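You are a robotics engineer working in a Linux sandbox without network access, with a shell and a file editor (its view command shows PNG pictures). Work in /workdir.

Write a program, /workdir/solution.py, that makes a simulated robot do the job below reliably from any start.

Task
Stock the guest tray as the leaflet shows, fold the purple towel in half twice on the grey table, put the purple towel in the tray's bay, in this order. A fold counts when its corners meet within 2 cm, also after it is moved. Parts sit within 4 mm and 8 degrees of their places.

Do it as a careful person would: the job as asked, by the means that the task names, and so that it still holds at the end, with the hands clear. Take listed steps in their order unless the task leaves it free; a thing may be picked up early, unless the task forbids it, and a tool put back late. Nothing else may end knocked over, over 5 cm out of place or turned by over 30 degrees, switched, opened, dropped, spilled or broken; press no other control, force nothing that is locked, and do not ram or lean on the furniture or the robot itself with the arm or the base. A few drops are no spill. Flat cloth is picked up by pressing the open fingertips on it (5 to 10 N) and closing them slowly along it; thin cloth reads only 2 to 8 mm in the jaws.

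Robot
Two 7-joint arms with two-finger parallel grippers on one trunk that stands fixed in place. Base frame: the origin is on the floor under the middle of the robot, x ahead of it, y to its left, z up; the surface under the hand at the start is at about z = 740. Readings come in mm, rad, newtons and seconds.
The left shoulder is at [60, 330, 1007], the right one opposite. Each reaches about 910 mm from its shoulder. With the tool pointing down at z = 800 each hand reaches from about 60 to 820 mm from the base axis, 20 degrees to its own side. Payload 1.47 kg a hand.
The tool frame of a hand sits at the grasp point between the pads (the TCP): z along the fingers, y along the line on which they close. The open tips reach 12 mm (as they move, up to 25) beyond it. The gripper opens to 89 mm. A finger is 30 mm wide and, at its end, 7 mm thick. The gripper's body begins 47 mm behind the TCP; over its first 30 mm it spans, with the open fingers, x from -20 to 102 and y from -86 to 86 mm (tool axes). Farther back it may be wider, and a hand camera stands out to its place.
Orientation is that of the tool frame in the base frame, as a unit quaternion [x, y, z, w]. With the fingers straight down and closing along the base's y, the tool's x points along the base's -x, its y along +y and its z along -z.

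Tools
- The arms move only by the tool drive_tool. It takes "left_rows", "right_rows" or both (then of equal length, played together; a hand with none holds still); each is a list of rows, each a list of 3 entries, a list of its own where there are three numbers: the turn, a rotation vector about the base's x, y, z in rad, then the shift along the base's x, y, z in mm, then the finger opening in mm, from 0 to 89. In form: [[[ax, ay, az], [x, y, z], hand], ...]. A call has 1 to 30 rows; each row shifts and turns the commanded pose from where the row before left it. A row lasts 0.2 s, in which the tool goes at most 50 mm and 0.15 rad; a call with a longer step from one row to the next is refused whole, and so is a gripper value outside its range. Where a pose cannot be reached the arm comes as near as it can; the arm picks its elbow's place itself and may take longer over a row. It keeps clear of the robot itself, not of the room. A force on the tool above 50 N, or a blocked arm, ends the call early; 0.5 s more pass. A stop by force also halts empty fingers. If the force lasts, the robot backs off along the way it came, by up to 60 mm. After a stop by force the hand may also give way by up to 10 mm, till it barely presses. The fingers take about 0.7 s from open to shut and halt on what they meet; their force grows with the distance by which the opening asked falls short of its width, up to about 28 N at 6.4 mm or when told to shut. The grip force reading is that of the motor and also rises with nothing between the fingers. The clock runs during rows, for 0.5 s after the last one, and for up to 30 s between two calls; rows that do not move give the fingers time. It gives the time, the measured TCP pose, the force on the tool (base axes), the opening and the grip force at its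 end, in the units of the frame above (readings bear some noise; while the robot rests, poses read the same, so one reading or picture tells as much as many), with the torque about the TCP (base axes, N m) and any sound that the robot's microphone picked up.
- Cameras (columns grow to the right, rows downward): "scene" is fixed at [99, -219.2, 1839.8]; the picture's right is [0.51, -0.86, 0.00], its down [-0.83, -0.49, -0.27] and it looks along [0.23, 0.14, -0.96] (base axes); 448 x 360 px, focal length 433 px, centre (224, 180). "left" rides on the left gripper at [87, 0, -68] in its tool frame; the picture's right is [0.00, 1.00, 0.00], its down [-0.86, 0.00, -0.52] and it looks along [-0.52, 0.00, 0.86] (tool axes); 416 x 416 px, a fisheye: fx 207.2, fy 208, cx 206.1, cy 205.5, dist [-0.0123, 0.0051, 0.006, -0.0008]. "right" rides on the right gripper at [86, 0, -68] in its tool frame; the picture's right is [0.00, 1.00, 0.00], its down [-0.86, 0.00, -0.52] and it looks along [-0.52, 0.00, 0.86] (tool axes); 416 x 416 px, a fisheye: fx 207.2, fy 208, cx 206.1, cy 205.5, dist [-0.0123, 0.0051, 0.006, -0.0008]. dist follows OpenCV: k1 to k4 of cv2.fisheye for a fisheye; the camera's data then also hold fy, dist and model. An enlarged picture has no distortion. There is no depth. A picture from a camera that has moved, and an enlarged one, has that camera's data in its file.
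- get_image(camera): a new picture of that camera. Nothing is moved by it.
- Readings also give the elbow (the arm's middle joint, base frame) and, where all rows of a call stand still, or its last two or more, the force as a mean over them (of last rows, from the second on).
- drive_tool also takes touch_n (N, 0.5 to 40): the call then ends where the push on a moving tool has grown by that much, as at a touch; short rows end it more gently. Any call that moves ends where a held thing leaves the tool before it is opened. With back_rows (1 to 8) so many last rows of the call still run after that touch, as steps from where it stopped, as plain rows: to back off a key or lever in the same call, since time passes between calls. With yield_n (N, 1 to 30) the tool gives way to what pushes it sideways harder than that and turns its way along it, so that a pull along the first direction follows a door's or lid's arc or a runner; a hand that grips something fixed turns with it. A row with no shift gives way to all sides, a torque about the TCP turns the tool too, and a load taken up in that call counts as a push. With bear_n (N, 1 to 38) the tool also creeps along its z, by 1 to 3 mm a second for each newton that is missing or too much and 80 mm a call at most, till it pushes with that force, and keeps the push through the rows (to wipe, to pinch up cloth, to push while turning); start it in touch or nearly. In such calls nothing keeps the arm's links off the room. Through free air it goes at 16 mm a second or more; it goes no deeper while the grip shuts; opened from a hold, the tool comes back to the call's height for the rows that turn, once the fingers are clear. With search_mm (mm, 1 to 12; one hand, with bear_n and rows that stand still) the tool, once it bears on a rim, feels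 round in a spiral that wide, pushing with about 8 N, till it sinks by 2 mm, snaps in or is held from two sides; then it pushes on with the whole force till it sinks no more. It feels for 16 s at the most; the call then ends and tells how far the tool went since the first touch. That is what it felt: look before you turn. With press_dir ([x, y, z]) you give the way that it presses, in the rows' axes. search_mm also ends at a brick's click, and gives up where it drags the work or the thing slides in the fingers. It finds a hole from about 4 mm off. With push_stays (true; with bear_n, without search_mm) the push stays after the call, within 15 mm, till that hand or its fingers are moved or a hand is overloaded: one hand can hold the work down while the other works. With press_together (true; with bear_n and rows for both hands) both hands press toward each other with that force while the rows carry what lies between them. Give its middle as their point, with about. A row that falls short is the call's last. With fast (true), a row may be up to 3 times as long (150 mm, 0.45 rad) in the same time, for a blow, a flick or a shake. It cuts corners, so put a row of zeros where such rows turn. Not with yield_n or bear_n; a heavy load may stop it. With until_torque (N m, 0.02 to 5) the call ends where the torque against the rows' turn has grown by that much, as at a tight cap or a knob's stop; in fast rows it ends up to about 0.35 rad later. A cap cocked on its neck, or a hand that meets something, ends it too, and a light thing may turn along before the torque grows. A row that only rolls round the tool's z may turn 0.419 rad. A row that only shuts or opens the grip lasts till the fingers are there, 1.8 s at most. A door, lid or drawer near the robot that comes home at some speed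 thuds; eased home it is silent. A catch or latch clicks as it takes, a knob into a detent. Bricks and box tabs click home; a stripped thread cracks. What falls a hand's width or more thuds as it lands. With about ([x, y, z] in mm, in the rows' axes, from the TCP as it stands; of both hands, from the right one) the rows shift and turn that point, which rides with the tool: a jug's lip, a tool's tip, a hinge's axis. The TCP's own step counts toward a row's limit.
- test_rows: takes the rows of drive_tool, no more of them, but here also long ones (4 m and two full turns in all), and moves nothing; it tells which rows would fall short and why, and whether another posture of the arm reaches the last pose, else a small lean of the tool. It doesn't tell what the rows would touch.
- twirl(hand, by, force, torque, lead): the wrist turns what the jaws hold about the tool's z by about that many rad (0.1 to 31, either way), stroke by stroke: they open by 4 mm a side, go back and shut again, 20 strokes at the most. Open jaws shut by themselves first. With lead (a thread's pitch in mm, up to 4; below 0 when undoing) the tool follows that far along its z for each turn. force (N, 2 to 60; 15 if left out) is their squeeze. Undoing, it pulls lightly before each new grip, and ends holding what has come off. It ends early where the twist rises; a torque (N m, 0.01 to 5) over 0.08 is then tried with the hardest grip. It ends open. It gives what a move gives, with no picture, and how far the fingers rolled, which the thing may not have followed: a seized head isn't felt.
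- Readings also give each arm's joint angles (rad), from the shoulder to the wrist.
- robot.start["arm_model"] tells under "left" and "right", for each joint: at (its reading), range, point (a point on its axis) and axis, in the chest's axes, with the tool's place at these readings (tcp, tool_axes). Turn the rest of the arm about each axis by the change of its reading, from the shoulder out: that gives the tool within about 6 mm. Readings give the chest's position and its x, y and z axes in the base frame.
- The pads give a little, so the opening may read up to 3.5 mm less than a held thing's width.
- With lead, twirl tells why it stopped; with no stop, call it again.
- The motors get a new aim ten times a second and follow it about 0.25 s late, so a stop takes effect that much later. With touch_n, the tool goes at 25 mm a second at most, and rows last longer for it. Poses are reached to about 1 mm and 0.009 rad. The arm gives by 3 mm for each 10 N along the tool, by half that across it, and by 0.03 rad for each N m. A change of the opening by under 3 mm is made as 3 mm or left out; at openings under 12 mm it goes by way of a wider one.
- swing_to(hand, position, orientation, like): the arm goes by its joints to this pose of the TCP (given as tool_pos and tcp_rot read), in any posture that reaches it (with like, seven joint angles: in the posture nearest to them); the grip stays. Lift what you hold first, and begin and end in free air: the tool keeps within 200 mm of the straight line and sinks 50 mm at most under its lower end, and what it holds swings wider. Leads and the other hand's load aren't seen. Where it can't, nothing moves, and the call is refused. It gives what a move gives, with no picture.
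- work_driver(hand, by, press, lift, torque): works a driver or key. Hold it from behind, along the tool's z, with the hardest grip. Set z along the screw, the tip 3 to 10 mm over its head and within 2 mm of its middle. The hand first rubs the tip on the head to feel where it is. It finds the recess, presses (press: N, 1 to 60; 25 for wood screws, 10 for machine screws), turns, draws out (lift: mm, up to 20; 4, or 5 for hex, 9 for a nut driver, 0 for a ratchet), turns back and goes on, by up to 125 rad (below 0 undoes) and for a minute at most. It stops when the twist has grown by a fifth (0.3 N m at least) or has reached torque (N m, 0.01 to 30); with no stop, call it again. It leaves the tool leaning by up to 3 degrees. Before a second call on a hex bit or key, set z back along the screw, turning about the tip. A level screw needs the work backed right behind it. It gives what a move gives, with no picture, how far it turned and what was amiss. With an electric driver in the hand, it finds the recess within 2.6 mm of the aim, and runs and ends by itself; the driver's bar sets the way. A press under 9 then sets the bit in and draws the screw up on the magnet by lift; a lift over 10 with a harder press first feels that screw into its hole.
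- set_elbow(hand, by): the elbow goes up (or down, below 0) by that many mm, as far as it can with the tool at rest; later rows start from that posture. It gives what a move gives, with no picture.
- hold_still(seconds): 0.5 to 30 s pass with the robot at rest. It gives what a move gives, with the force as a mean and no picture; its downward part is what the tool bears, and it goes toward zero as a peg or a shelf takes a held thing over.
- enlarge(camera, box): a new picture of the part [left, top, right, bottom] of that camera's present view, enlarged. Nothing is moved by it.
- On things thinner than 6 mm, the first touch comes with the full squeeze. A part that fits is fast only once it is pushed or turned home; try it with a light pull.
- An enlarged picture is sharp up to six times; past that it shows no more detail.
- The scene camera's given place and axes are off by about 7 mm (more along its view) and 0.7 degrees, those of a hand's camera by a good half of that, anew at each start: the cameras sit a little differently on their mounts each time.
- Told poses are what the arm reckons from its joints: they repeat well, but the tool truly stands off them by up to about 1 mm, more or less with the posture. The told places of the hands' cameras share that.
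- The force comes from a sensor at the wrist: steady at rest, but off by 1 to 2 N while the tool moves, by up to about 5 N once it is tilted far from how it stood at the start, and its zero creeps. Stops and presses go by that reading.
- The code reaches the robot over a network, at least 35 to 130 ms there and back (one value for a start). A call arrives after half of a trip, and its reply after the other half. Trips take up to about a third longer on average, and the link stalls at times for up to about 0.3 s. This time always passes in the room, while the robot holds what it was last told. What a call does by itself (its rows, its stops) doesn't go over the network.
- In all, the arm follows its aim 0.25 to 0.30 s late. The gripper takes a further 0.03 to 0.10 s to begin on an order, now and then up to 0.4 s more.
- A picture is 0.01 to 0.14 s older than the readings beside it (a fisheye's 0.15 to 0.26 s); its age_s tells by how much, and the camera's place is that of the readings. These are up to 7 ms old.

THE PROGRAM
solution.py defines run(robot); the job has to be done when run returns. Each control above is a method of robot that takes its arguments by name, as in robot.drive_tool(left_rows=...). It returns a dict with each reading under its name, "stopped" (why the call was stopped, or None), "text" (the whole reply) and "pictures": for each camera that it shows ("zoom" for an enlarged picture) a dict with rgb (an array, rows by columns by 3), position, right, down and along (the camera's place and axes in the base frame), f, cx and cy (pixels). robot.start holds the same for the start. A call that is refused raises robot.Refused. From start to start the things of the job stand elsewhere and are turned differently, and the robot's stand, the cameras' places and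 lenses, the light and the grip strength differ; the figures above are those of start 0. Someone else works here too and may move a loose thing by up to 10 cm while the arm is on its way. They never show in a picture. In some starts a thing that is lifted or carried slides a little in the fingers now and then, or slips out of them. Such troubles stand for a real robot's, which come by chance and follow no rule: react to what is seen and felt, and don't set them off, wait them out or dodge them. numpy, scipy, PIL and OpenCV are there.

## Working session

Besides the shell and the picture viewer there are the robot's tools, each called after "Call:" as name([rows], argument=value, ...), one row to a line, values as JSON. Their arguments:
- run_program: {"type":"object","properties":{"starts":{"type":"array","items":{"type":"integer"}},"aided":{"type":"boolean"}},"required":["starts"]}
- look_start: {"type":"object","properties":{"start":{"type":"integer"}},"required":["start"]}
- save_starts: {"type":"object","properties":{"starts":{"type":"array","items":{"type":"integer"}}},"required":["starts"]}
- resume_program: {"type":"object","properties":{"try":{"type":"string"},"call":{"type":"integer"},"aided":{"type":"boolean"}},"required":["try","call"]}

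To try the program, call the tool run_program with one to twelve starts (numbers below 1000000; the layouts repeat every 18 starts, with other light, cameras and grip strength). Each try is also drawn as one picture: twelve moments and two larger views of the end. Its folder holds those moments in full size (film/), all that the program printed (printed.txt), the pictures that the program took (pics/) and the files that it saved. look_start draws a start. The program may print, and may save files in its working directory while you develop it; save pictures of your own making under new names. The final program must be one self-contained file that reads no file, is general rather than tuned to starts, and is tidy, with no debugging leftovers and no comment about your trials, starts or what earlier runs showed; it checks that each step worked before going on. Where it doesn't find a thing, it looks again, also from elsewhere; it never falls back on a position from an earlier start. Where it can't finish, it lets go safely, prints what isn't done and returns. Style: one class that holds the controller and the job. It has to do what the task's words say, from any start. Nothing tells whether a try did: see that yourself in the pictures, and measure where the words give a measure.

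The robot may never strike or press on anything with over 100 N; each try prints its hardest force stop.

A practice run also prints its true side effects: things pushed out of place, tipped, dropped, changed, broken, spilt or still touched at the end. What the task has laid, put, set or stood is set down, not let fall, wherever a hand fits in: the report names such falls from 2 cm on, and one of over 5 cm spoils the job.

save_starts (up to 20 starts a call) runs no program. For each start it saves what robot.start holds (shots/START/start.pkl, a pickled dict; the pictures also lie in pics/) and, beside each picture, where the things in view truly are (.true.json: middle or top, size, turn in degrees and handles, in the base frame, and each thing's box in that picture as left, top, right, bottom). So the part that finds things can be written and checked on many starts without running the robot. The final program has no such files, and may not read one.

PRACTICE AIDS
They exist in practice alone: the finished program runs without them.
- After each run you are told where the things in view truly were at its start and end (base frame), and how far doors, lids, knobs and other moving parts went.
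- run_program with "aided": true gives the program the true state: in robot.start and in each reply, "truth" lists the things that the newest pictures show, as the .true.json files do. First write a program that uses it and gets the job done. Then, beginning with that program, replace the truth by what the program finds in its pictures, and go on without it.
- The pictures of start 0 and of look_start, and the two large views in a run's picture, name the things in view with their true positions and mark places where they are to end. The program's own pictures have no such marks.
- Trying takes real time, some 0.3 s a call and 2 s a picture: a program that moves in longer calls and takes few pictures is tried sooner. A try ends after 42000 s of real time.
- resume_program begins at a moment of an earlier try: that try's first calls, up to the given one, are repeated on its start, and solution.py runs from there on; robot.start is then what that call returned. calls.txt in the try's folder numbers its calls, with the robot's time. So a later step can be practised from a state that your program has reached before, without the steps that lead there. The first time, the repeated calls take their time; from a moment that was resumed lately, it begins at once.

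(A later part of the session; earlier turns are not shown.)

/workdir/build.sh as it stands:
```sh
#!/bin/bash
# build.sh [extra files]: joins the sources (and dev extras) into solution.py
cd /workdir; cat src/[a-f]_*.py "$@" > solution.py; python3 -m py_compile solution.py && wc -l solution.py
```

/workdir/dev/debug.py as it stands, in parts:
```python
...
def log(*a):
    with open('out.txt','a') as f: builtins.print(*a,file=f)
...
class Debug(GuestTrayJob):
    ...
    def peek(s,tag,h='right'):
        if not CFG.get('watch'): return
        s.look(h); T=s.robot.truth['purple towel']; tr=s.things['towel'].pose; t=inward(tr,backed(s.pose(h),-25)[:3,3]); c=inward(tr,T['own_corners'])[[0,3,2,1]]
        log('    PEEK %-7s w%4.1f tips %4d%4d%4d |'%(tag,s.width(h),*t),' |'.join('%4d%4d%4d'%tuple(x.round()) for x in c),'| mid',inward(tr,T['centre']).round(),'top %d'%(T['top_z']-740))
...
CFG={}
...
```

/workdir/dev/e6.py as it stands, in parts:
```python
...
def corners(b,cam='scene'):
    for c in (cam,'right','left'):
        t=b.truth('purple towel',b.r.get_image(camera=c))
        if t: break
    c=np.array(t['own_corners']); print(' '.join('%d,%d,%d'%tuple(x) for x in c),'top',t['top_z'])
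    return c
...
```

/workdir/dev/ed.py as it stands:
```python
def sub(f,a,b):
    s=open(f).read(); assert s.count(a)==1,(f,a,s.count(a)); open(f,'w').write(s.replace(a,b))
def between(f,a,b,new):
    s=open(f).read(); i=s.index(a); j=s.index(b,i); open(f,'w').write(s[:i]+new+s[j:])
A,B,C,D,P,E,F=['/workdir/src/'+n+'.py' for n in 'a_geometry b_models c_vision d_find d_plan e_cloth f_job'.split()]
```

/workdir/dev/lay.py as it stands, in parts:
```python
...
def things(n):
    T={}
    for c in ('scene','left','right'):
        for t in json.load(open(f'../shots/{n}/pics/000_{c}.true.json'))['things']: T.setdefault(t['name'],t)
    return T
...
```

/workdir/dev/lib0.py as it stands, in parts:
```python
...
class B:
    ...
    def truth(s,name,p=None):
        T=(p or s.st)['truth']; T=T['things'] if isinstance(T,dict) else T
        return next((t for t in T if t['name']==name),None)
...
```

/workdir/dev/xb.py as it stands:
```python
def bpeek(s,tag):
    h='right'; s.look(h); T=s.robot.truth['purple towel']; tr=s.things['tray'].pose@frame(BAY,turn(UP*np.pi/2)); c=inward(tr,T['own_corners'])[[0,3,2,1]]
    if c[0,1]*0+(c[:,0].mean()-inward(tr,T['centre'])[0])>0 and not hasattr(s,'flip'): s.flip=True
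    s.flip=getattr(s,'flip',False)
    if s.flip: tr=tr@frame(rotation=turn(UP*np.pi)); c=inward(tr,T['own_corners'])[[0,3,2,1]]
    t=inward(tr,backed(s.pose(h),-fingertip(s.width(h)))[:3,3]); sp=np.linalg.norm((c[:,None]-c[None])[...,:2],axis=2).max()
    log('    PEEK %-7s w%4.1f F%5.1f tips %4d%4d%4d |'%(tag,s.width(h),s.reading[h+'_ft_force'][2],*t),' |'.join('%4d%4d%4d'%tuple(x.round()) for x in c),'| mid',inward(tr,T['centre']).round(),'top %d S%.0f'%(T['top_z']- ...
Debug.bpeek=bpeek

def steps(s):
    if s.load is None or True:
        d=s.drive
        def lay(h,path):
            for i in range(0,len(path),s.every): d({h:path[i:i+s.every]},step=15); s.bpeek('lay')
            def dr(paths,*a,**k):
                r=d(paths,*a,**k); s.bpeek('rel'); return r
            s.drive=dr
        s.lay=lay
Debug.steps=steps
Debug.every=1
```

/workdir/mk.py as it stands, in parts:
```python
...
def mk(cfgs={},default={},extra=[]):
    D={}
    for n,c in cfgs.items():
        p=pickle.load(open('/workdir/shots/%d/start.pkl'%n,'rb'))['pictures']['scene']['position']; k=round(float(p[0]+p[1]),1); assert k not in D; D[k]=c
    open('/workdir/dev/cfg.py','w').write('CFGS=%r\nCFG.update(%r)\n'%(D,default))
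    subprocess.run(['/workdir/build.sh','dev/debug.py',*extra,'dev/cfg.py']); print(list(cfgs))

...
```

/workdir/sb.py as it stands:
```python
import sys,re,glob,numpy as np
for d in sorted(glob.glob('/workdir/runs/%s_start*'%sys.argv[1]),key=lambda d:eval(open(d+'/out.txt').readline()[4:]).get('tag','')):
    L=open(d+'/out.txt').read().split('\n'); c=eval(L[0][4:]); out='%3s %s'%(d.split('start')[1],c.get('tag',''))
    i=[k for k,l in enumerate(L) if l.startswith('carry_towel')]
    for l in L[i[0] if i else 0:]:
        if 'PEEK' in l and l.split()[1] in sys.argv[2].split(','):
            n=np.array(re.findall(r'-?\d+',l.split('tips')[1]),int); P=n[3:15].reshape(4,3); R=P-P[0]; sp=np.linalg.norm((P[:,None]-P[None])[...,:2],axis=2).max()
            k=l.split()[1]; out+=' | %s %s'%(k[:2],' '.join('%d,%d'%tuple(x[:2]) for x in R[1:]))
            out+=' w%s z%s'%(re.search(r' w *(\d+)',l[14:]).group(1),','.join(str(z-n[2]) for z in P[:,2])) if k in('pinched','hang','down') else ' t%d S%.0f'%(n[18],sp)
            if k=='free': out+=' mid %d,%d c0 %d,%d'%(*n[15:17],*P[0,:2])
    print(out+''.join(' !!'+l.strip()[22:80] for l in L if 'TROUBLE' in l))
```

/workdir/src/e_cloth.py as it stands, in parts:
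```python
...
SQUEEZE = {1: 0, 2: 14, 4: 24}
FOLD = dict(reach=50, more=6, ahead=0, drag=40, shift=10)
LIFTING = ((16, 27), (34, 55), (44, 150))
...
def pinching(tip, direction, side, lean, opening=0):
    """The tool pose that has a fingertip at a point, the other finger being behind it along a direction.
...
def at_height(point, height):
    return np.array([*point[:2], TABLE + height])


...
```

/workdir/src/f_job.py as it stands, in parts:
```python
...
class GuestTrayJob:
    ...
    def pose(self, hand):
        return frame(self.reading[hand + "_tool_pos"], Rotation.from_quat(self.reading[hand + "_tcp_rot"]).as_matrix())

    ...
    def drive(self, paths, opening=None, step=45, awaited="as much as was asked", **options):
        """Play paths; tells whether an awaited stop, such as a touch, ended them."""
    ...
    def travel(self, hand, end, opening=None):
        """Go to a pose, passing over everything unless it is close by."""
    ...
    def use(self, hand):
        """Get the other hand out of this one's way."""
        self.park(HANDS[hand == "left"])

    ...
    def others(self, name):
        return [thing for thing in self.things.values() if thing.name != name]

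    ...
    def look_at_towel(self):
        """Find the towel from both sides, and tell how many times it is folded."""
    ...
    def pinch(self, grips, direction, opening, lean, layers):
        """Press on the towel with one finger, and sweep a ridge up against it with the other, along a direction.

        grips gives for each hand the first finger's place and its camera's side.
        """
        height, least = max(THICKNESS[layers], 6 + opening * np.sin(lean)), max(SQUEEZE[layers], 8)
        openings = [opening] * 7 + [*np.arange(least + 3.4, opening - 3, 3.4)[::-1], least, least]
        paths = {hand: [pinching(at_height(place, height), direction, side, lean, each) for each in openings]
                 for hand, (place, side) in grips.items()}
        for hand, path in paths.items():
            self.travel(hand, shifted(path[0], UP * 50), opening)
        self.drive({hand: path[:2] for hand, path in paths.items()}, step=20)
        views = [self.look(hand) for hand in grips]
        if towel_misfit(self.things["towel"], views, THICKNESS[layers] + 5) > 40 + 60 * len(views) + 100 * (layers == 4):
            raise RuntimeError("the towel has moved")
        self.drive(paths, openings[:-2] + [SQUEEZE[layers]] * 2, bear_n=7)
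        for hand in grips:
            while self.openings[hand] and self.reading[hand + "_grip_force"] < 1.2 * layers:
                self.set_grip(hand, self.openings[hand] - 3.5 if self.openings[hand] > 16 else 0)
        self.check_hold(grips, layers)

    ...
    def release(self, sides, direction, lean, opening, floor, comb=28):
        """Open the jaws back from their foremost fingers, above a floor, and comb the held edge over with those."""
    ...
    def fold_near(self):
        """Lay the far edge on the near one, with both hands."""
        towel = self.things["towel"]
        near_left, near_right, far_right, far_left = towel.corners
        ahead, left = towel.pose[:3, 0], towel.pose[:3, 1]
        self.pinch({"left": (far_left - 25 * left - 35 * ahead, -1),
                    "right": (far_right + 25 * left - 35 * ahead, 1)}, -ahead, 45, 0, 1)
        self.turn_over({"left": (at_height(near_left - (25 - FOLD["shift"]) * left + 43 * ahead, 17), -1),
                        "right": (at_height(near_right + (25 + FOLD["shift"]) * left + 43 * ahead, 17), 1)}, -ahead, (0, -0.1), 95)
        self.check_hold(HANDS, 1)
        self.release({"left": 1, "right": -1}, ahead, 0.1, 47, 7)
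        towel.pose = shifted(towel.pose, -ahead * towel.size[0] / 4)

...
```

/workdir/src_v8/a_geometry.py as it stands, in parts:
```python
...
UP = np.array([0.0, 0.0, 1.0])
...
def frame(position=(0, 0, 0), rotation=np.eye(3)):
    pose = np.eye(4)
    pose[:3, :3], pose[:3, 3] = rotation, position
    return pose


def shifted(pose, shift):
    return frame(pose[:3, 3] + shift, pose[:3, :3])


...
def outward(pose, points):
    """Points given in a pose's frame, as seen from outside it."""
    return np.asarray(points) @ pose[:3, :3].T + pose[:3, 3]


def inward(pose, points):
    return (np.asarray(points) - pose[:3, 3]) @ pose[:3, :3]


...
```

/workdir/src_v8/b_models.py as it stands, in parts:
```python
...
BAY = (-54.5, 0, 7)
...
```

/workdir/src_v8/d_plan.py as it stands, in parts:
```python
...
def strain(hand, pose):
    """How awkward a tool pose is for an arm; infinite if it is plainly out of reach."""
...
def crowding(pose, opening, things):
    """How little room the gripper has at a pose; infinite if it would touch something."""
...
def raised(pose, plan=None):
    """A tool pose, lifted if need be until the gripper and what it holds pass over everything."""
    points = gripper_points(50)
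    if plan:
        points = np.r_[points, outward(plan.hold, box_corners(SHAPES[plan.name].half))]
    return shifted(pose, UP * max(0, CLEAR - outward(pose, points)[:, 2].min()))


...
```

Call:
run_program(starts=[0,3,8,10,11,1,2,12,13,14,17,35], aided=true)

```text
start 0: the program ran to its end; ended at 204 s after 94 calls; force stops 0; side effects: none; picture: runs/054_start0/film.png
truly, at the start (base frame, mm): bamboo guest tray middle [435.0, -358.0, 752.0], turned 82.0 degrees; white soap dish middle [317.0, 407.0, 758.0], turned -135.0 degrees; bamboo soap rack middle [438.0, 376.0, 753.0], turned -111.0 degrees; orange guest soap middle [297.0, 317.0, 762.0], turned -6.0 degrees; blue tooth mug middle [398.0, 227.0, 790.0], turned -92.0 degrees; green guest bottle middle [308.0, 241.0, 790.0], turned -2.0 degrees; pink guest bottle middle [328.0, 195.0, 790.0], turned 175.0 degrees; yellow guest bottle middle [390.0, 157.0, 790.0], turned -2.0 degrees; purple towel middle [426.0, 20.0, 743.0], its own corners [[256.0, 148.0, 754.0], [248.0, -98.0, 743.0], [592.0, -106.0, 743.0], [603.0, 136.0, 744.0]], 100% lying open; grey table top [645.0, -20.0, 740.0], turned -90.0 degrees; tray's bay top [428.0, -412.0, 747.0], turned 82.0 degrees; guest tray leaflet middle [712.0, -111.0, 873.0], turned -90.0 degrees; toiletries board middle [355.0, 289.0, 744.0], turned -92.0 degrees
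truly, at the end (base frame, mm): bamboo guest tray middle [435.0, -358.0, 752.0], turned 82.0 degrees; white soap dish middle [317.0, 407.0, 758.0], turned -135.0 degrees; bamboo soap rack middle [438.0, 376.0, 753.0], turned -111.0 degrees; orange guest soap middle [297.0, 317.0, 762.0], turned -6.0 degrees; blue tooth mug middle [398.0, 227.0, 790.0], turned -92.0 degrees; green guest bottle middle [308.0, 240.0, 790.0], turned -2.0 degrees; pink guest bottle middle [336.0, 217.0, 790.0], turned 151.0 degrees; yellow guest bottle middle [390.0, 157.0, 790.0], turned -2.0 degrees; purple towel middle [432.0, -419.0, 762.0], its own corners [[502.0, -477.0, 750.0], [504.0, -473.0, 773.0], [504.0, -488.0, 759.0], [498.0, -490.0, 751.0]], 26% lying open; grey table top [645.0, -20.0, 740.0], turned -90.0 degrees; tray's bay top [428.0, -412.0, 747.0], turned 82.0 degrees; toiletries board middle [355.0, 289.0, 744.0], turned -92.0 degrees; guest tray leaflet middle [712.0, -111.0, 873.0], turned -90.0 degrees

start 3: the program ran to its end; ended at 204 s after 99 calls; force stops 0; side effects: none; picture: runs/054_start3/film.png
truly, at the start (base frame, mm): bamboo guest tray middle [410.0, -400.0, 752.0], turned 61.0 degrees; white soap dish middle [412.0, 488.0, 758.0], turned 86.0 degrees; bamboo soap rack middle [403.0, 376.0, 753.0], turned -84.0 degrees; orange guest soap middle [320.0, 336.0, 762.0], turned 154.0 degrees; blue tooth mug middle [410.0, 281.0, 790.0], turned -84.0 degrees; green guest bottle middle [295.0, 434.0, 790.0], turned 158.0 degrees; pink guest bottle middle [343.0, 239.0, 790.0], turned 56.0 degrees; yellow guest bottle middle [440.0, 211.0, 790.0], turned -11.0 degrees; purple towel middle [443.0, 58.0, 744.0], its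 own corners [[267.0, 177.0, 751.0], [273.0, -70.0, 743.0], [614.0, -57.0, 752.0], [612.0, 184.0, 750.0]], 100% lying open; grey table top [645.0, 30.0, 740.0], turned -90.0 degrees; tray's bay top [383.0, -447.0, 747.0], turned 61.0 degrees; toiletries board middle [359.0, 336.0, 744.0], turned -84.0 degrees; guest tray leaflet middle [710.0, -20.0, 873.0], turned -90.0 degrees
truly, at the end (base frame, mm): bamboo guest tray middle [410.0, -400.0, 752.0], turned 61.0 degrees; white soap dish middle [412.0, 488.0, 758.0], turned 86.0 degrees; bamboo soap rack middle [403.0, 376.0, 753.0], turned -84.0 degrees; orange guest soap middle [320.0, 336.0, 762.0], turned 154.0 degrees; blue tooth mug middle [410.0, 281.0, 790.0], turned -84.0 degrees; green guest bottle middle [295.0, 434.0, 790.0], turned 158.0 degrees; pink guest bottle middle [343.0, 239.0, 790.0], turned 56.0 degrees; yellow guest bottle middle [440.0, 211.0, 790.0], turned -11.0 degrees; purple towel middle [380.0, -452.0, 762.0], its own corners [[430.0, -526.0, 750.0], [442.0, -525.0, 771.0], [428.0, -543.0, 752.0], [416.0, -538.0, 750.0]], 27% lying open; grey table top [645.0, 30.0, 740.0], turned -90.0 degrees; tray's bay top [383.0, -447.0, 747.0], turned 61.0 degrees; toiletries board middle [359.0, 336.0, 744.0], turned -84.0 degrees

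start 8: the program ran to its end; ended at 193 s after 93 calls; force stops 0; side effects: none; picture: runs/054_start8/film.png
truly, at the start (base frame, mm): bamboo guest tray middle [472.0, -346.0, 752.0], turned 112.0 degrees; white soap dish middle [387.0, 452.0, 758.0], turned -107.0 degrees; bamboo soap rack middle [448.0, 345.0, 753.0], turned -90.0 degrees; orange guest soap middle [307.0, 332.0, 760.0], turned -1.0 degrees; blue tooth mug middle [445.0, 250.0, 790.0], turned -90.0 degrees; green guest bottle middle [531.0, 173.0, 754.0], turned 92.0 degrees; pink guest bottle middle [362.0, 268.0, 790.0], turned -133.0 degrees; yellow guest bottle middle [440.0, 180.0, 790.0], turned 0.0 degrees; purple towel middle [499.0, -6.0, 744.0], its own corners [[326.0, 119.0, 743.0], [325.0, -129.0, 743.0], [665.0, -127.0, 754.0], [668.0, 114.0, 760.0]], 100% lying open; grey table top [695.0, -20.0, 740.0], turned -90.0 degrees; tray's bay top [492.0, -397.0, 747.0], turned 112.0 degrees; toiletries board middle [400.0, 310.0, 744.0], turned -90.0 degrees; guest tray leaflet middle [760.0, -70.0, 873.0], turned -90.0 degrees
truly, at the end (base frame, mm): bamboo guest tray middle [472.0, -346.0, 752.0], turned 112.0 degrees; white soap dish middle [387.0, 452.0, 758.0], turned -107.0 degrees; bamboo soap rack middle [448.0, 345.0, 753.0], turned -90.0 degrees; orange guest soap middle [307.0, 332.0, 760.0], turned -1.0 degrees; blue tooth mug middle [445.0, 250.0, 790.0], turned -90.0 degrees; green guest bottle middle [531.0, 173.0, 754.0], turned 92.0 degrees; pink guest bottle middle [362.0, 268.0, 790.0], turned -133.0 degrees; yellow guest bottle middle [440.0, 180.0, 790.0], turned 0.0 degrees; purple towel middle [500.0, -403.0, 763.0], its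 own corners [[591.0, -421.0, 750.0], [586.0, -421.0, 773.0], [603.0, -420.0, 760.0], [596.0, -426.0, 755.0]], 26% lying open; grey table top [695.0, -20.0, 740.0], turned -90.0 degrees; tray's bay top [492.0, -397.0, 747.0], turned 112.0 degrees; toiletries board middle [400.0, 310.0, 744.0], turned -90.0 degrees; guest tray leaflet middle [760.0, -70.0, 873.0], turned -90.0 degrees

start 10: the program ran to its end; ended at 229 s after 111 calls; force stops 0; side effects: none; picture: runs/054_start10/film.png
truly, at the start (base frame, mm): bamboo guest tray middle [416.0, -436.0, 752.0], turned 75.0 degrees; white soap dish middle [344.0, 412.0, 758.0], turned -80.0 degrees; bamboo soap rack middle [437.0, 260.0, 750.0], turned -82.0 degrees; orange guest soap middle [324.0, 309.0, 762.0], turned -34.0 degrees; blue tooth mug middle [384.0, 145.0, 790.0], turned -79.0 degrees; green guest bottle middle [327.0, 207.0, 790.0], turned 3.0 degrees; pink guest bottle middle [409.0, 363.0, 790.0], turned -84.0 degrees; yellow guest bottle middle [288.0, 143.0, 790.0], turned 59.0 degrees; purple towel middle [436.0, -33.0, 744.0], its own corners [[269.0, 100.0, 743.0], [257.0, -147.0, 743.0], [598.0, -162.0, 749.0], [613.0, 79.0, 756.0]], 100% lying open; grey table top [645.0, -70.0, 740.0], turned -90.0 degrees; tray's bay top [402.0, -489.0, 747.0], turned 75.0 degrees; guest tray leaflet middle [695.0, -173.0, 873.0], turned -90.0 degrees; toiletries board middle [350.0, 260.0, 744.0], turned -90.0 degrees
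truly, at the end (base frame, mm): bamboo guest tray middle [416.0, -436.0, 752.0], turned 75.0 degrees; white soap dish middle [344.0, 412.0, 758.0], turned -80.0 degrees; bamboo soap rack middle [437.0, 260.0, 750.0], turned -82.0 degrees; orange guest soap middle [324.0, 309.0, 762.0], turned -34.0 degrees; blue tooth mug middle [384.0, 145.0, 790.0], turned -79.0 degrees; green guest bottle middle [327.0, 211.0, 790.0], turned -3.0 degrees; pink guest bottle middle [409.0, 363.0, 790.0], turned -84.0 degrees; yellow guest bottle middle [285.0, 154.0, 790.0], turned 95.0 degrees; purple towel middle [409.0, -493.0, 761.0], its own corners [[478.0, -562.0, 750.0], [479.0, -548.0, 775.0], [476.0, -568.0, 761.0], [471.0, -570.0, 753.0]], 26% lying open; grey table top [645.0, -70.0, 740.0], turned -90.0 degrees; tray's bay top [402.0, -489.0, 747.0], turned 75.0 degrees; toiletries board middle [350.0, 260.0, 744.0], turned -90.0 degrees; guest tray leaflet middle [700.0, -174.0, 873.0], turned -91.0 degrees

start 11: the program ran to its end; ended at 200 s after 93 calls; force stops 0; side effects: none; picture: runs/054_start11/film.png
truly, at the start (base frame, mm): bamboo guest tray middle [435.0, -423.0, 752.0], turned 92.0 degrees; white soap dish middle [287.0, 382.0, 758.0], turned -88.0 degrees; bamboo soap rack middle [407.0, 295.0, 753.0], turned -86.0 degrees; orange guest soap middle [314.0, 279.0, 762.0], turned 4.0 degrees; blue tooth mug middle [409.0, 200.0, 790.0], turned -86.0 degrees; green guest bottle middle [235.0, 162.0, 754.0], turned -81.0 degrees; pink guest bottle middle [345.0, 157.0, 790.0], turned 177.0 degrees; yellow guest bottle middle [435.0, 383.0, 790.0], turned -37.0 degrees; purple towel middle [452.0, -45.0, 744.0],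 its own corners [[276.0, 76.0, 743.0], [282.0, -172.0, 743.0], [618.0, -161.0, 760.0], [618.0, 80.0, 760.0]], 100% lying open; grey table top [645.0, -70.0, 740.0], turned -90.0 degrees; tray's bay top [437.0, -478.0, 747.0], turned 92.0 degrees; toiletries board middle [361.0, 257.0, 744.0], turned -86.0 degrees; guest tray leaflet middle [710.0, -120.0, 873.0], turned -90.0 degrees
truly, at the end (base frame, mm): bamboo guest tray middle [435.0, -423.0, 752.0], turned 92.0 degrees; white soap dish middle [287.0, 382.0, 758.0], turned -88.0 degrees; bamboo soap rack middle [407.0, 295.0, 753.0], turned -86.0 degrees; orange guest soap middle [314.0, 279.0, 762.0], turned 4.0 degrees; blue tooth mug middle [409.0, 200.0, 790.0], turned -86.0 degrees; green guest bottle middle [235.0, 162.0, 754.0], turned -81.0 degrees; pink guest bottle middle [344.0, 158.0, 790.0], turned 174.0 degrees; yellow guest bottle middle [435.0, 383.0, 790.0], turned -37.0 degrees; purple towel middle [442.0, -482.0, 761.0], its own corners [[516.0, -533.0, 750.0], [519.0, -532.0, 773.0], [528.0, -543.0, 759.0], [519.0, -542.0, 755.0]], 27% lying open; grey table top [645.0, -70.0, 740.0], turned -90.0 degrees; tray's bay top [437.0, -478.0, 747.0], turned 92.0 degrees; toiletries board middle [361.0, 257.0, 744.0], turned -86.0 degrees; guest tray leaflet middle [710.0, -120.0, 873.0], turned -90.0 degrees

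start 1: the program ran to its end; ended at 207 s after 97 calls; force stops 0; side effects: none; picture: runs/054_start1/film.png
truly, at the start (base frame, mm): bamboo guest tray middle [473.0, -526.0, 752.0], turned 17.0 degrees; white soap dish middle [354.0, 349.0, 758.0], turned 50.0 degrees; bamboo soap rack middle [444.0, 246.0, 753.0], turned -93.0 degrees; orange guest soap middle [375.0, 219.0, 762.0], turned -3.0 degrees; blue tooth mug middle [401.0, 135.0, 790.0], turned -139.0 degrees; green guest bottle middle [319.0, 114.0, 790.0], turned 174.0 degrees; pink guest bottle middle [359.0, 66.0, 790.0], turned 172.0 degrees; yellow guest bottle middle [480.0, 401.0, 754.0], turned -3.0 degrees; purple towel middle [492.0, -101.0, 743.0], its own corners [[322.0, 28.0, 743.0], [315.0, -220.0, 743.0], [658.0, -226.0, 743.0], [666.0, 15.0, 756.0]], 100% lying open; grey table top [695.0, -120.0, 740.0], turned -90.0 degrees; tray's bay top [421.0, -542.0, 747.0], turned 17.0 degrees; toiletries board middle [395.0, 214.0, 744.0], turned -93.0 degrees; guest tray leaflet middle [760.0, -170.0, 873.0], turned -90.0 degrees
truly, at the end (base frame, mm): bamboo guest tray middle [473.0, -526.0, 752.0], turned 17.0 degrees; white soap dish middle [354.0, 349.0, 758.0], turned 50.0 degrees; bamboo soap rack middle [444.0, 246.0, 753.0], turned -93.0 degrees; orange guest soap middle [375.0, 219.0, 762.0], turned -3.0 degrees; blue tooth mug middle [412.0, 151.0, 790.0], turned -166.0 degrees; green guest bottle middle [319.0, 114.0, 790.0], turned 174.0 degrees; pink guest bottle middle [354.0, 139.0, 763.0], turned -173.0 degrees; yellow guest bottle middle [480.0, 401.0, 754.0], turned -3.0 degrees; purple towel middle [423.0, -538.0, 760.0], its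 own corners [[431.0, -450.0, 750.0], [438.0, -443.0, 773.0], [448.0, -437.0, 757.0], [444.0, -441.0, 752.0]], 27% lying open; grey table top [695.0, -120.0, 740.0], turned -90.0 degrees; tray's bay top [421.0, -542.0, 747.0], turned 17.0 degrees; toiletries board middle [395.0, 214.0, 744.0], turned -93.0 degrees; guest tray leaflet middle [760.0, -170.0, 873.0], turned -90.0 degrees

start 2: the program ran to its end; ended at 172 s after 86 calls; force stops 0; side effects: none; picture: runs/054_start2/film.png
truly, at the start (base frame, mm): bamboo guest tray middle [414.0, -373.0, 752.0], turned 180.0 degrees; white soap dish middle [302.0, 369.0, 758.0], turned 134.0 degrees; bamboo soap rack middle [401.0, 270.0, 753.0], turned -91.0 degrees; orange guest soap middle [308.0, 262.0, 762.0], turned -1.0 degrees; blue tooth mug middle [412.0, 176.0, 790.0], turned -144.0 degrees; green guest bottle middle [282.0, 205.0, 790.0], turned -107.0 degrees; pink guest bottle middle [285.0, 107.0, 790.0], turned 176.0 degrees; yellow guest bottle middle [333.0, 108.0, 790.0], turned 13.0 degrees; purple towel middle [410.0, -89.0, 743.0], its own corners [[235.0, 36.0, 743.0], [236.0, -212.0, 743.0], [579.0, -209.0, 743.0], [584.0, 32.0, 744.0]], 100% lying open; grey table top [645.0, -70.0, 740.0], turned -90.0 degrees; tray's bay top [468.0, -374.0, 747.0], turned 180.0 degrees; toiletries board middle [353.0, 236.0, 744.0], turned -91.0 degrees; guest tray leaflet middle [712.0, -99.0, 873.0], turned -90.0 degrees
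truly, at the end (base frame, mm): bamboo guest tray middle [414.0, -373.0, 752.0], turned 180.0 degrees; white soap dish middle [302.0, 369.0, 758.0], turned 134.0 degrees; bamboo soap rack middle [401.0, 270.0, 753.0], turned -91.0 degrees; orange guest soap middle [308.0, 262.0, 762.0], turned -1.0 degrees; blue tooth mug middle [412.0, 176.0, 790.0], turned -144.0 degrees; green guest bottle middle [282.0, 205.0, 790.0], turned -107.0 degrees; pink guest bottle middle [284.0, 109.0, 790.0], turned -176.0 degrees; yellow guest bottle middle [345.0, 157.0, 763.0], turned -15.0 degrees; purple towel middle [473.0, -370.0, 761.0], its own corners [[517.0, -287.0, 750.0], [513.0, -288.0, 772.0], [529.0, -286.0, 760.0], [529.0, -287.0, 754.0]], 27% lying open; grey table top [645.0, -70.0, 740.0], turned -90.0 degrees; tray's bay top [468.0, -374.0, 747.0], turned 180.0 degrees; guest tray leaflet middle [712.0, -99.0, 873.0], turned -90.0 degrees; toiletries board middle [353.0, 236.0, 744.0], turned -91.0 degrees

start 12: the program ran to its end; ended at 171 s after 83 calls; force stops 0; side effects: gt towel is still touched; picture: runs/054_start12/film.png
truly, at the start (base frame, mm): bamboo guest tray middle [409.0, -391.0, 752.0], turned -85.0 degrees; white soap dish middle [305.0, 396.0, 758.0], turned 70.0 degrees; bamboo soap rack middle [406.0, 278.0, 753.0], turned -92.0 degrees; orange guest soap middle [279.0, 142.0, 762.0], turned -169.0 degrees; blue tooth mug middle [399.0, 184.0, 790.0], turned -92.0 degrees; green guest bottle middle [279.0, 231.0, 790.0], turned -77.0 degrees; pink guest bottle middle [361.0, 118.0, 790.0], turned 56.0 degrees; yellow guest bottle middle [410.0, 435.0, 754.0], turned -5.0 degrees; purple towel middle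 [439.0, -49.0, 743.0], its own corners [[266.0, 75.0, 743.0], [266.0, -173.0, 743.0], [608.0, -169.0, 743.0], [612.0, 72.0, 749.0]], 100% lying open; grey table top [645.0, -70.0, 740.0], turned -90.0 degrees; tray's bay top [404.0, -337.0, 747.0], turned -85.0 degrees; toiletries board middle [357.0, 245.0, 744.0], turned -92.0 degrees; guest tray leaflet middle [710.0, -120.0, 873.0], turned -90.0 degrees
truly, at the end (base frame, mm): bamboo guest tray middle [409.0, -391.0, 752.0], turned -85.0 degrees; white soap dish middle [305.0, 396.0, 758.0], turned 70.0 degrees; bamboo soap rack middle [406.0, 278.0, 753.0], turned -92.0 degrees; orange guest soap middle [274.0, 150.0, 762.0], turned -153.0 degrees; blue tooth mug middle [399.0, 184.0, 790.0], turned -92.0 degrees; green guest bottle middle [279.0, 231.0, 790.0], turned -77.0 degrees; pink guest bottle middle [361.0, 118.0, 790.0], turned 56.0 degrees; yellow guest bottle middle [410.0, 435.0, 754.0], turned -5.0 degrees; purple towel middle [412.0, 9.0, 752.0], its own corners [[328.0, 58.0, 743.0], [340.0, 67.0, 768.0], [329.0, 76.0, 751.0], [333.0, 75.0, 746.0]], 28% lying open; grey table top [645.0, -70.0, 740.0], turned -90.0 degrees; tray's bay top [404.0, -337.0, 747.0], turned -85.0 degrees; toiletries board middle [357.0, 245.0, 744.0], turned -92.0 degrees; guest tray leaflet middle [710.0, -120.0, 873.0], turned -90.0 degrees
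CRASH

start 13: the program ran to its end; ended at 206 s after 95 calls; force stops 0; side effects: none; picture: runs/054_start13/film.png
truly, at the start (base frame, mm): bamboo guest tray middle [399.0, -321.0, 752.0], turned 96.0 degrees; white soap dish middle [332.0, 475.0, 758.0], turned 3.0 degrees; bamboo soap rack middle [429.0, 415.0, 753.0], turned -178.0 degrees; orange guest soap middle [266.0, 397.0, 761.0], turned 0.0 degrees; blue tooth mug middle [406.0, 307.0, 790.0], turned -87.0 degrees; green guest bottle middle [488.0, 526.0, 754.0], turned 99.0 degrees; pink guest bottle middle [326.0, 275.0, 790.0], turned 137.0 degrees; yellow guest bottle middle [289.0, 220.0, 790.0], turned 34.0 degrees; purple towel middle [451.0, 50.0, 744.0], its own corners [[276.0, 173.0, 743.0], [279.0, -75.0, 743.0], [617.0, -68.0, 757.0], [618.0, 173.0, 760.0]], 100% lying open; grey table top [645.0, 30.0, 740.0], turned -90.0 degrees; tray's bay top [405.0, -375.0, 747.0], turned 96.0 degrees; toiletries board middle [358.0, 364.0, 744.0], turned -87.0 degrees; guest tray leaflet middle [710.0, -20.0, 873.0], turned -90.0 degrees
truly, at the end (base frame, mm): bamboo guest tray middle [399.0, -321.0, 752.0], turned 96.0 degrees; bamboo soap rack middle [429.0, 415.0, 753.0], turned -178.0 degrees; orange guest soap middle [266.0, 397.0, 761.0], turned 0.0 degrees; blue tooth mug middle [406.0, 307.0, 790.0], turned -87.0 degrees; green guest bottle middle [488.0, 526.0, 754.0], turned 99.0 degrees; pink guest bottle middle [326.0, 275.0, 790.0], turned 137.0 degrees; yellow guest bottle middle [289.0, 221.0, 790.0], turned 36.0 degrees; purple towel middle [407.0, -384.0, 761.0], its own corners [[494.0, -416.0, 750.0], [496.0, -418.0, 772.0], [497.0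, -426.0, 758.0], [489.0, -434.0, 751.0]], 26% lying open; grey table top [645.0, 30.0, 740.0], turned -90.0 degrees; tray's bay top [405.0, -375.0, 747.0], turned 96.0 degrees; toiletries board middle [358.0, 364.0, 744.0], turned -87.0 degrees

start 14: the program ran to its end; ended at 204 s after 96 calls; force stops 0; side effects: none; picture: runs/054_start14/film.png
truly, at the start (base frame, mm): bamboo guest tray middle [429.0, -344.0, 752.0], turned -104.0 degrees; white soap dish middle [301.0, 403.0, 758.0], turned -65.0 degrees; bamboo soap rack middle [439.0, 322.0, 750.0], turned -93.0 degrees; orange guest soap middle [351.0, 281.0, 762.0], turned 32.0 degrees; blue tooth mug middle [395.0, 200.0, 790.0], turned -90.0 degrees; green guest bottle middle [335.0, 204.0, 790.0], turned -14.0 degrees; pink guest bottle middle [381.0, 125.0, 790.0], turned -70.0 degrees; yellow guest bottle middle [482.0, 122.0, 754.0], turned 90.0 degrees; purple towel middle [438.0, -35.0, 743.0], its own corners [[271.0, 98.0, 743.0], [259.0, -150.0, 743.0], [602.0, -163.0, 743.0], [616.0, 77.0, 753.0]], 100% lying open; grey table top [645.0, -70.0, 740.0], turned -90.0 degrees; tray's bay top [442.0, -291.0, 747.0], turned -104.0 degrees; toiletries board middle [350.0, 260.0, 744.0], turned -90.0 degrees; guest tray leaflet middle [711.0, -104.0, 873.0], turned -90.0 degrees
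truly, at the end (base frame, mm): bamboo guest tray middle [429.0, -344.0, 752.0], turned -104.0 degrees; white soap dish middle [301.0, 403.0, 758.0], turned -65.0 degrees; bamboo soap rack middle [439.0, 322.0, 750.0], turned -93.0 degrees; orange guest soap middle [351.0, 281.0, 762.0], turned 32.0 degrees; blue tooth mug middle [395.0, 200.0, 790.0], turned -90.0 degrees; green guest bottle middle [334.0, 204.0, 790.0], turned -17.0 degrees; pink guest bottle middle [381.0, 125.0, 790.0], turned -70.0 degrees; yellow guest bottle middle [482.0, 122.0, 754.0], turned 90.0 degrees; purple towel middle [446.0, -296.0, 762.0], its own corners [[501.0, -362.0, 750.0], [517.0, -355.0, 782.0], [503.0, -369.0, 757.0], [493.0, -367.0, 754.0]], 26% lying open; grey table top [645.0, -70.0, 740.0], turned -90.0 degrees; tray's bay top [442.0, -291.0, 747.0], turned -104.0 degrees; guest tray leaflet middle [711.0, -104.0, 873.0], turned -90.0 degrees; toiletries board middle [350.0, 260.0, 744.0], turned -90.0 degrees

start 17: the program ran to its end; ended at 188 s after 89 calls; force stops 0; side effects: none; picture: runs/054_start17/film.png
truly, at the start (base frame, mm): bamboo guest tray middle [460.0, -461.0, 752.0], turned 6.0 degrees; white soap dish middle [328.0, 403.0, 758.0], turned 161.0 degrees; bamboo soap rack middle [476.0, 386.0, 753.0], turned 23.0 degrees; orange guest soap middle [392.0, 319.0, 762.0], turned 168.0 degrees; blue tooth mug middle [471.0, 238.0, 790.0], turned -79.0 degrees; green guest bottle middle [473.0, 168.0, 790.0], turned -174.0 degrees; pink guest bottle middle [319.0, 116.0, 754.0], turned 102.0 degrees; yellow guest bottle middle [413.0, 167.0, 790.0], turned 47.0 degrees; purple towel middle [490.0, -85.0, 743.0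], its own corners [[314.0, 37.0, 743.0], [318.0, -211.0, 743.0], [660.0, -202.0, 744.0], [661.0, 38.0, 748.0]], 100% lying open; grey table top [695.0, -70.0, 740.0], turned -90.0 degrees; tray's bay top [406.0, -466.0, 747.0], turned 6.0 degrees; toiletries board middle [416.0, 288.0, 744.0], turned -79.0 degrees; guest tray leaflet middle [760.0, -120.0, 873.0], turned -90.0 degrees
truly, at the end (base frame, mm): bamboo guest tray middle [460.0, -461.0, 752.0], turned 6.0 degrees; white soap dish middle [328.0, 403.0, 758.0], turned 161.0 degrees; bamboo soap rack middle [476.0, 386.0, 753.0], turned 23.0 degrees; orange guest soap middle [392.0, 319.0, 762.0], turned 168.0 degrees; blue tooth mug middle [471.0, 238.0, 790.0], turned -79.0 degrees; green guest bottle middle [473.0, 168.0, 790.0], turned -174.0 degrees; pink guest bottle middle [319.0, 116.0, 754.0], turned 102.0 degrees; yellow guest bottle middle [413.0, 167.0, 790.0], turned 47.0 degrees; purple towel middle [415.0, -465.0, 762.0], its own corners [[454.0, -384.0, 750.0], [449.0, -382.0, 773.0], [461.0, -376.0, 760.0], [463.0, -378.0, 754.0]], 26% lying open; grey table top [695.0, -70.0, 740.0], turned -90.0 degrees; tray's bay top [406.0, -466.0, 747.0], turned 6.0 degrees; toiletries board middle [416.0, 288.0, 744.0], turned -79.0 degrees; guest tray leaflet middle [760.0, -120.0, 873.0], turned -90.0 degrees

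start 35: the program ran to its end; ended at 194 s after 89 calls; force stops 0; side effects: none; picture: runs/054_start35/film.png
truly, at the start (base frame, mm): bamboo guest tray middle [460.0, -461.0, 752.0], turned 6.0 degrees; white soap dish middle [328.0, 403.0, 758.0], turned 161.0 degrees; bamboo soap rack middle [476.0, 386.0, 753.0], turned 23.0 degrees; orange guest soap middle [392.0, 319.0, 762.0], turned 168.0 degrees; blue tooth mug middle [471.0, 238.0, 790.0], turned -79.0 degrees; green guest bottle middle [473.0, 168.0, 790.0], turned -174.0 degrees; pink guest bottle middle [319.0, 116.0, 754.0], turned 102.0 degrees; yellow guest bottle middle [413.0, 167.0, 790.0], turned 47.0 degrees; purple towel middle [490.0, -85.0, 743.0], its own corners [[314.0, 37.0, 743.0], [318.0, -211.0, 743.0], [660.0, -202.0, 744.0], [661.0, 38.0, 748.0]], 100% lying open; grey table top [695.0, -70.0, 740.0], turned -90.0 degrees; tray's bay top [406.0, -466.0, 747.0], turned 6.0 degrees; toiletries board middle [416.0, 288.0, 744.0], turned -79.0 degrees; guest tray leaflet middle [760.0, -120.0, 873.0], turned -90.0 degrees
truly, at the end (base frame, mm): bamboo guest tray middle [460.0, -461.0, 752.0], turned 6.0 degrees; white soap dish middle [328.0, 403.0, 758.0], turned 161.0 degrees; bamboo soap rack middle [476.0, 386.0, 753.0], turned 23.0 degrees; orange guest soap middle [392.0, 319.0, 762.0], turned 168.0 degrees; blue tooth mug middle [471.0, 238.0, 790.0], turned -79.0 degrees; green guest bottle middle [473.0, 168.0, 790.0], turned -174.0 degrees; pink guest bottle middle [319.0, 116.0, 754.0], turned 102.0 degrees; yellow guest bottle middle [413.0, 167.0, 790.0], turned 47.0 degrees; purple towel middle [414.0, -460.0, 761.0], its own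 corners [[451.0, -372.0, 750.0], [451.0, -375.0, 773.0], [458.0, -371.0, 761.0], [465.0, -376.0, 752.0]], 27% lying open; grey table top [695.0, -70.0, 740.0], turned -90.0 degrees; tray's bay top [406.0, -466.0, 747.0], turned 6.0 degrees; toiletries board middle [416.0, 288.0, 744.0], turned -79.0 degrees; guest tray leaflet middle [760.0, -120.0, 873.0], turned -90.0 degrees
```

```bash
cd /workdir; python3 sb.py 054 before,hang,free; tail -25 runs/054_start12/out.txt
```

```text
 13 a 62/.3 | be 6,17 2,16 14,16 t37 S21 | ha -5,20 -9,15 -4,8 w13 z-3,5,16,51 | fr 7,17 -2,10 -2,2 t31 S18 mid -2,9 c0 -84,51
 11 a 62/.3 | be 1,10 -3,15 9,8 t34 S15 | ha 1,14 -7,17 -5,2 w13 z-2,7,15,50 | fr -3,9 -12,10 -3,-1 t33 S16 mid -4,5 c0 -76,59
  0 a 62/.3 | be 4,16 0,16 14,10 t36 S17 | ha -6,18 -9,16 -5,0 w13 z-2,6,15,48 | fr 3,14 -3,11 -1,-4 t33 S18 mid -5,6 c0 -83,54
  1 b 68/.25 | be 1,13 1,21 12,14 t33 S21 | ha 1,14 -1,25 -4,13 w13 z-19,11,17,56 | fr -5,16 -8,21 -5,9 t30 S22 mid -3,3 c0 -85,36
  3 b 68/.25 | be 7,16 -2,16 9,10 t39 S17 | ha -5,17 -10,19 -3,-1 w12 z-2,6,10,56 | fr 7,17 -6,16 -10,-7 t32 S29 mid 1,5 c0 -79,46
 14 b 68/.25 | be 4,11 0,13 8,6 t36 S13 | ha 2,10 -6,14 -2,-5 w13 z-3,5,11,54 | fr 7,6 -4,6 -14,-11 t37 S27 mid -5,5 c0 -74,56
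 17 c 62/.2 b25 z32 | be 1,10 -2,14 7,4 t33 S14 | ha -1,13 -4,17 0,4 w14 z-2,6,13,50 | fr -6,10 -8,8 -3,-5 t40 S15 mid -1,8 c0 -77,55
  2 c 62/.2 b25 z32 | be 1,14 -3,13 4,3 t31 S14 | ha 1,15 -3,17 0,0 w13 z-2,5,13,52 | fr 0,12 -1,12 1,-4 t31 S16 mid -3,5 c0 -86,48
  8 c 62/.2 b25 z32 | be -3,12 -8,10 8,6 t34 S16 | ha -1,18 -4,18 -1,6 w13 z-3,6,12,50 | fr -3,7 -12,4 4,-2 t35 S17 mid -5,8 c0 -82,59
 35 d 55/.2 | be 3,13 -3,12 7,6 t34 S13 | ha 0,13 -4,9 3,3 w14 z-3,6,16,49 | fr 5,13 -1,7 3,-1 t33 S14 mid -6,9 c0 -89,55
 12 d 55/.2 | be 4,17 0,18 11,9 t36 S18 !!r('the towel has moved')
 10 d 55/.2 | be 2,11 -2,14 3,-1 t35 S16 | ha 2,11 -3,11 -2,-12 w12 z-5,7,18,48 | fr 4,9 0,6 2,-14 t32 S23 mid -6,1 c0 -91,50 !!r('stopped in row 5 (right hand): the held thing left the 
   side,way 1 -1
pinch 70 4 [t163 c80 cpu5]
    stretch 202
  !! TROUBLE RuntimeError('the towel has moved')
Traceback (most recent call last):
  File "solution.py", line 1740, in run
    elif CFG.get('towel'): job.quick()
                           ~~~~~~~~~^^
  File "solution.py", line 1677, in quick
    s.note(find_towel(views['left']+views['right'],6)); s.fold_towel(); s.carry_towel(); s.final()
                                                                        ~~~~~~~~~~~~~^^
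  File "solution.py", line 1779, in carry_towel
    s.pinch({h:(place,side)},ahead*d,C['o'],lean,4); s.load=SimpleNamespace(name='bundle',hand=h,hold=frame(UP*100))
    ~~~~~~~^^^^^^^^^^^^^^^^^^^^^^^^^^^^^^^^^^^^^^^^
  File "solution.py", line 1718, in g
    try: return f(s,*a,**k)
                ~^^^^^^^^^^
  File "solution.py", line 1663, in pinch
    super().pinch(grips,*a)
    ~~~~~~~~~~~~~^^^^^^^^^^
  File "solution.py", line 1481, in pinch
    raise RuntimeError("the towel has moved")
RuntimeError: the towel has moved

END t171 calls 83 pics 32 cpu 5 left bulges 454 493
```

```bash
cd /workdir && python3 - <<'E'
exec(open('/workdir/dev/ed.py').read())
sub(F,'(25 - FOLD["shift"]) * left','(25 - FOLD["shift"] + FOLD["narrow"]) * left')
sub(F,'(25 + FOLD["shift"]) * left','(25 + FOLD["shift"] + FOLD["narrow"]) * left')
sub(E,'shift=10)','shift=10, narrow=0)')
sub(F,'100 * (layers == 4)','900 * (layers == 4)')
E
cat > dev/xd.py <<'E'
def draw(s,h,place,direction,by):
    start=min((pinching(at_height(place,17),direction,side,0) for side in(-1,1)),key=lambda p:strain(h,p)); end=shifted(start,direction*by)
    s.travel(h,shifted(start,UP*50),0); s.drive({h:[start,start,end,end,shifted(end,UP*50)]},step=10)
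def carry_towel(s):
    h='right'; C=CFG['c']; T=s.things['towel']; s.use(h); lean=C['lean']; an=np.radians(C['ang'])
    draw(s,h,outward(T.pose,[T.size[0]/2-25,0,0]),T.pose[:3,0],330-T.corners[0,0]); s.look_at_towel(); s.use(h); T=s.things['towel']
    ahead,left=T.pose[:3,0],T.pose[:3,1]; s.peek('before'); u=ahead*np.cos(an)-left*np.sin(an)
    c=inward(T.pose,s.robot.truth['purple towel']['own_corners']); place=outward(T.pose,[c[:,0].mean()+C['a'],c[:,1].max()-C['b'],0])
    log('   corner est - stack',inward(T.pose,T.corners[0])[:2]-[c[:,0].mean(),c[:,1].max()],'c0',inward(T.pose,T.corners[0])[:2]-c[0,:2])
    def U(way):
        A=s.things['tray'].pose[:3,1]*way; return A*np.cos(an)-np.cross(UP,A)*np.sin(an)
    def lay(side,way):
        tr=s.things['tray'].pose; A=tr[:3,1]*way; last=outward(tr,BAY)+A*(C['a']-86+C.get('last',0))+np.cross(UP,A)*(65-C['b'])
        return [pinching(last+U(way)*da+UP*z,U(way),side,l,14) for da,z,l in C['path']]
    O=[t for t in s.others('towel') if t.name!='tray']
    side,way=min(product((-1,1),repeat=2),key=lambda o:strain(h,lay(*o)[0])+strain(h,lay(*o)[-1])+crowding(lay(*o)[-1],60,O)+strain(h,pinching(at_height(place,30),u,o[0],lean)))
    log('   side,way',side,way); SQUEEZE[4]=C['sq']
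    s.pinch({h:(place,side)},u,C['o'],lean,4); s.load=SimpleNamespace(name='bundle',hand=h,hold=frame(UP*100))
    s.drive({h:[shifted(s.pose(h),u*out+UP*up) for out,up in LIFTING]},step=20)
    path=lay(side,way); s.travel(h,raised(path[0],s.load)); s.bpeek('hang')
    s.drive({h:path},step=15); s.bpeek('down'); s.load=None
    s.release({h:side},U(way),C.get('back',.15),C.get('open',55),C.get('floor',13),C.get('comb',0))
    s.bpeek('free')
Debug.carry_towel=carry_towel; Debug.final=lambda s:None
E
cat > b3.py <<'E'
from mk import mk
import numpy as np
def diag(ang,a,b,lean,sq=0,rev=0,z=32,**k):
    an=np.radians(ang); L=float((172-a)*np.cos(an)+(130-b)*np.sin(an)); r=float(a*np.cos(an)+b*np.sin(an))
    path=[(.8*L,L+20,lean),(.7*L,L-10,lean),(.42*L,.55*L,lean),(.15*L,44,lean),(0-rev,max(30,z),lean),(0,z,lean)]
    return dict(ang=ang,a=a,b=b,o=min(88,round((r+12)/(1-lean*lean/2))),lean=lean,sq=sq,path=path,**k)
if __name__=='__main__':
    V={'a 20 58,30 .22':diag(20,58,30,.22),'b 37 54,38 .22':diag(37,54,38,.22),'c 37 54,38 .3':diag(37,54,38,.3),'d 55 45,50 .22':diag(55,45,50,.22)}
    S=[0,3,8,10,11,1,2,12,13,14,17,35]; K=list(V); N=[0,7,14]
    mk({s:dict(towel=1,watch=1,tag=K[i%4]+' n%d'%N[i//4],c=V[K[i%4]],fold=dict(ahead=-3,shift=9,more=6+3*(i>3),narrow=N[i//4])) for i,s in enumerate(S)},extra=['dev/xb.py','dev/xd.py'])
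E
python3 b3.py
```

```text
1789 solution.py
[0, 3, 8, 10, 11, 1, 2, 12, 13, 14, 17, 35]
```

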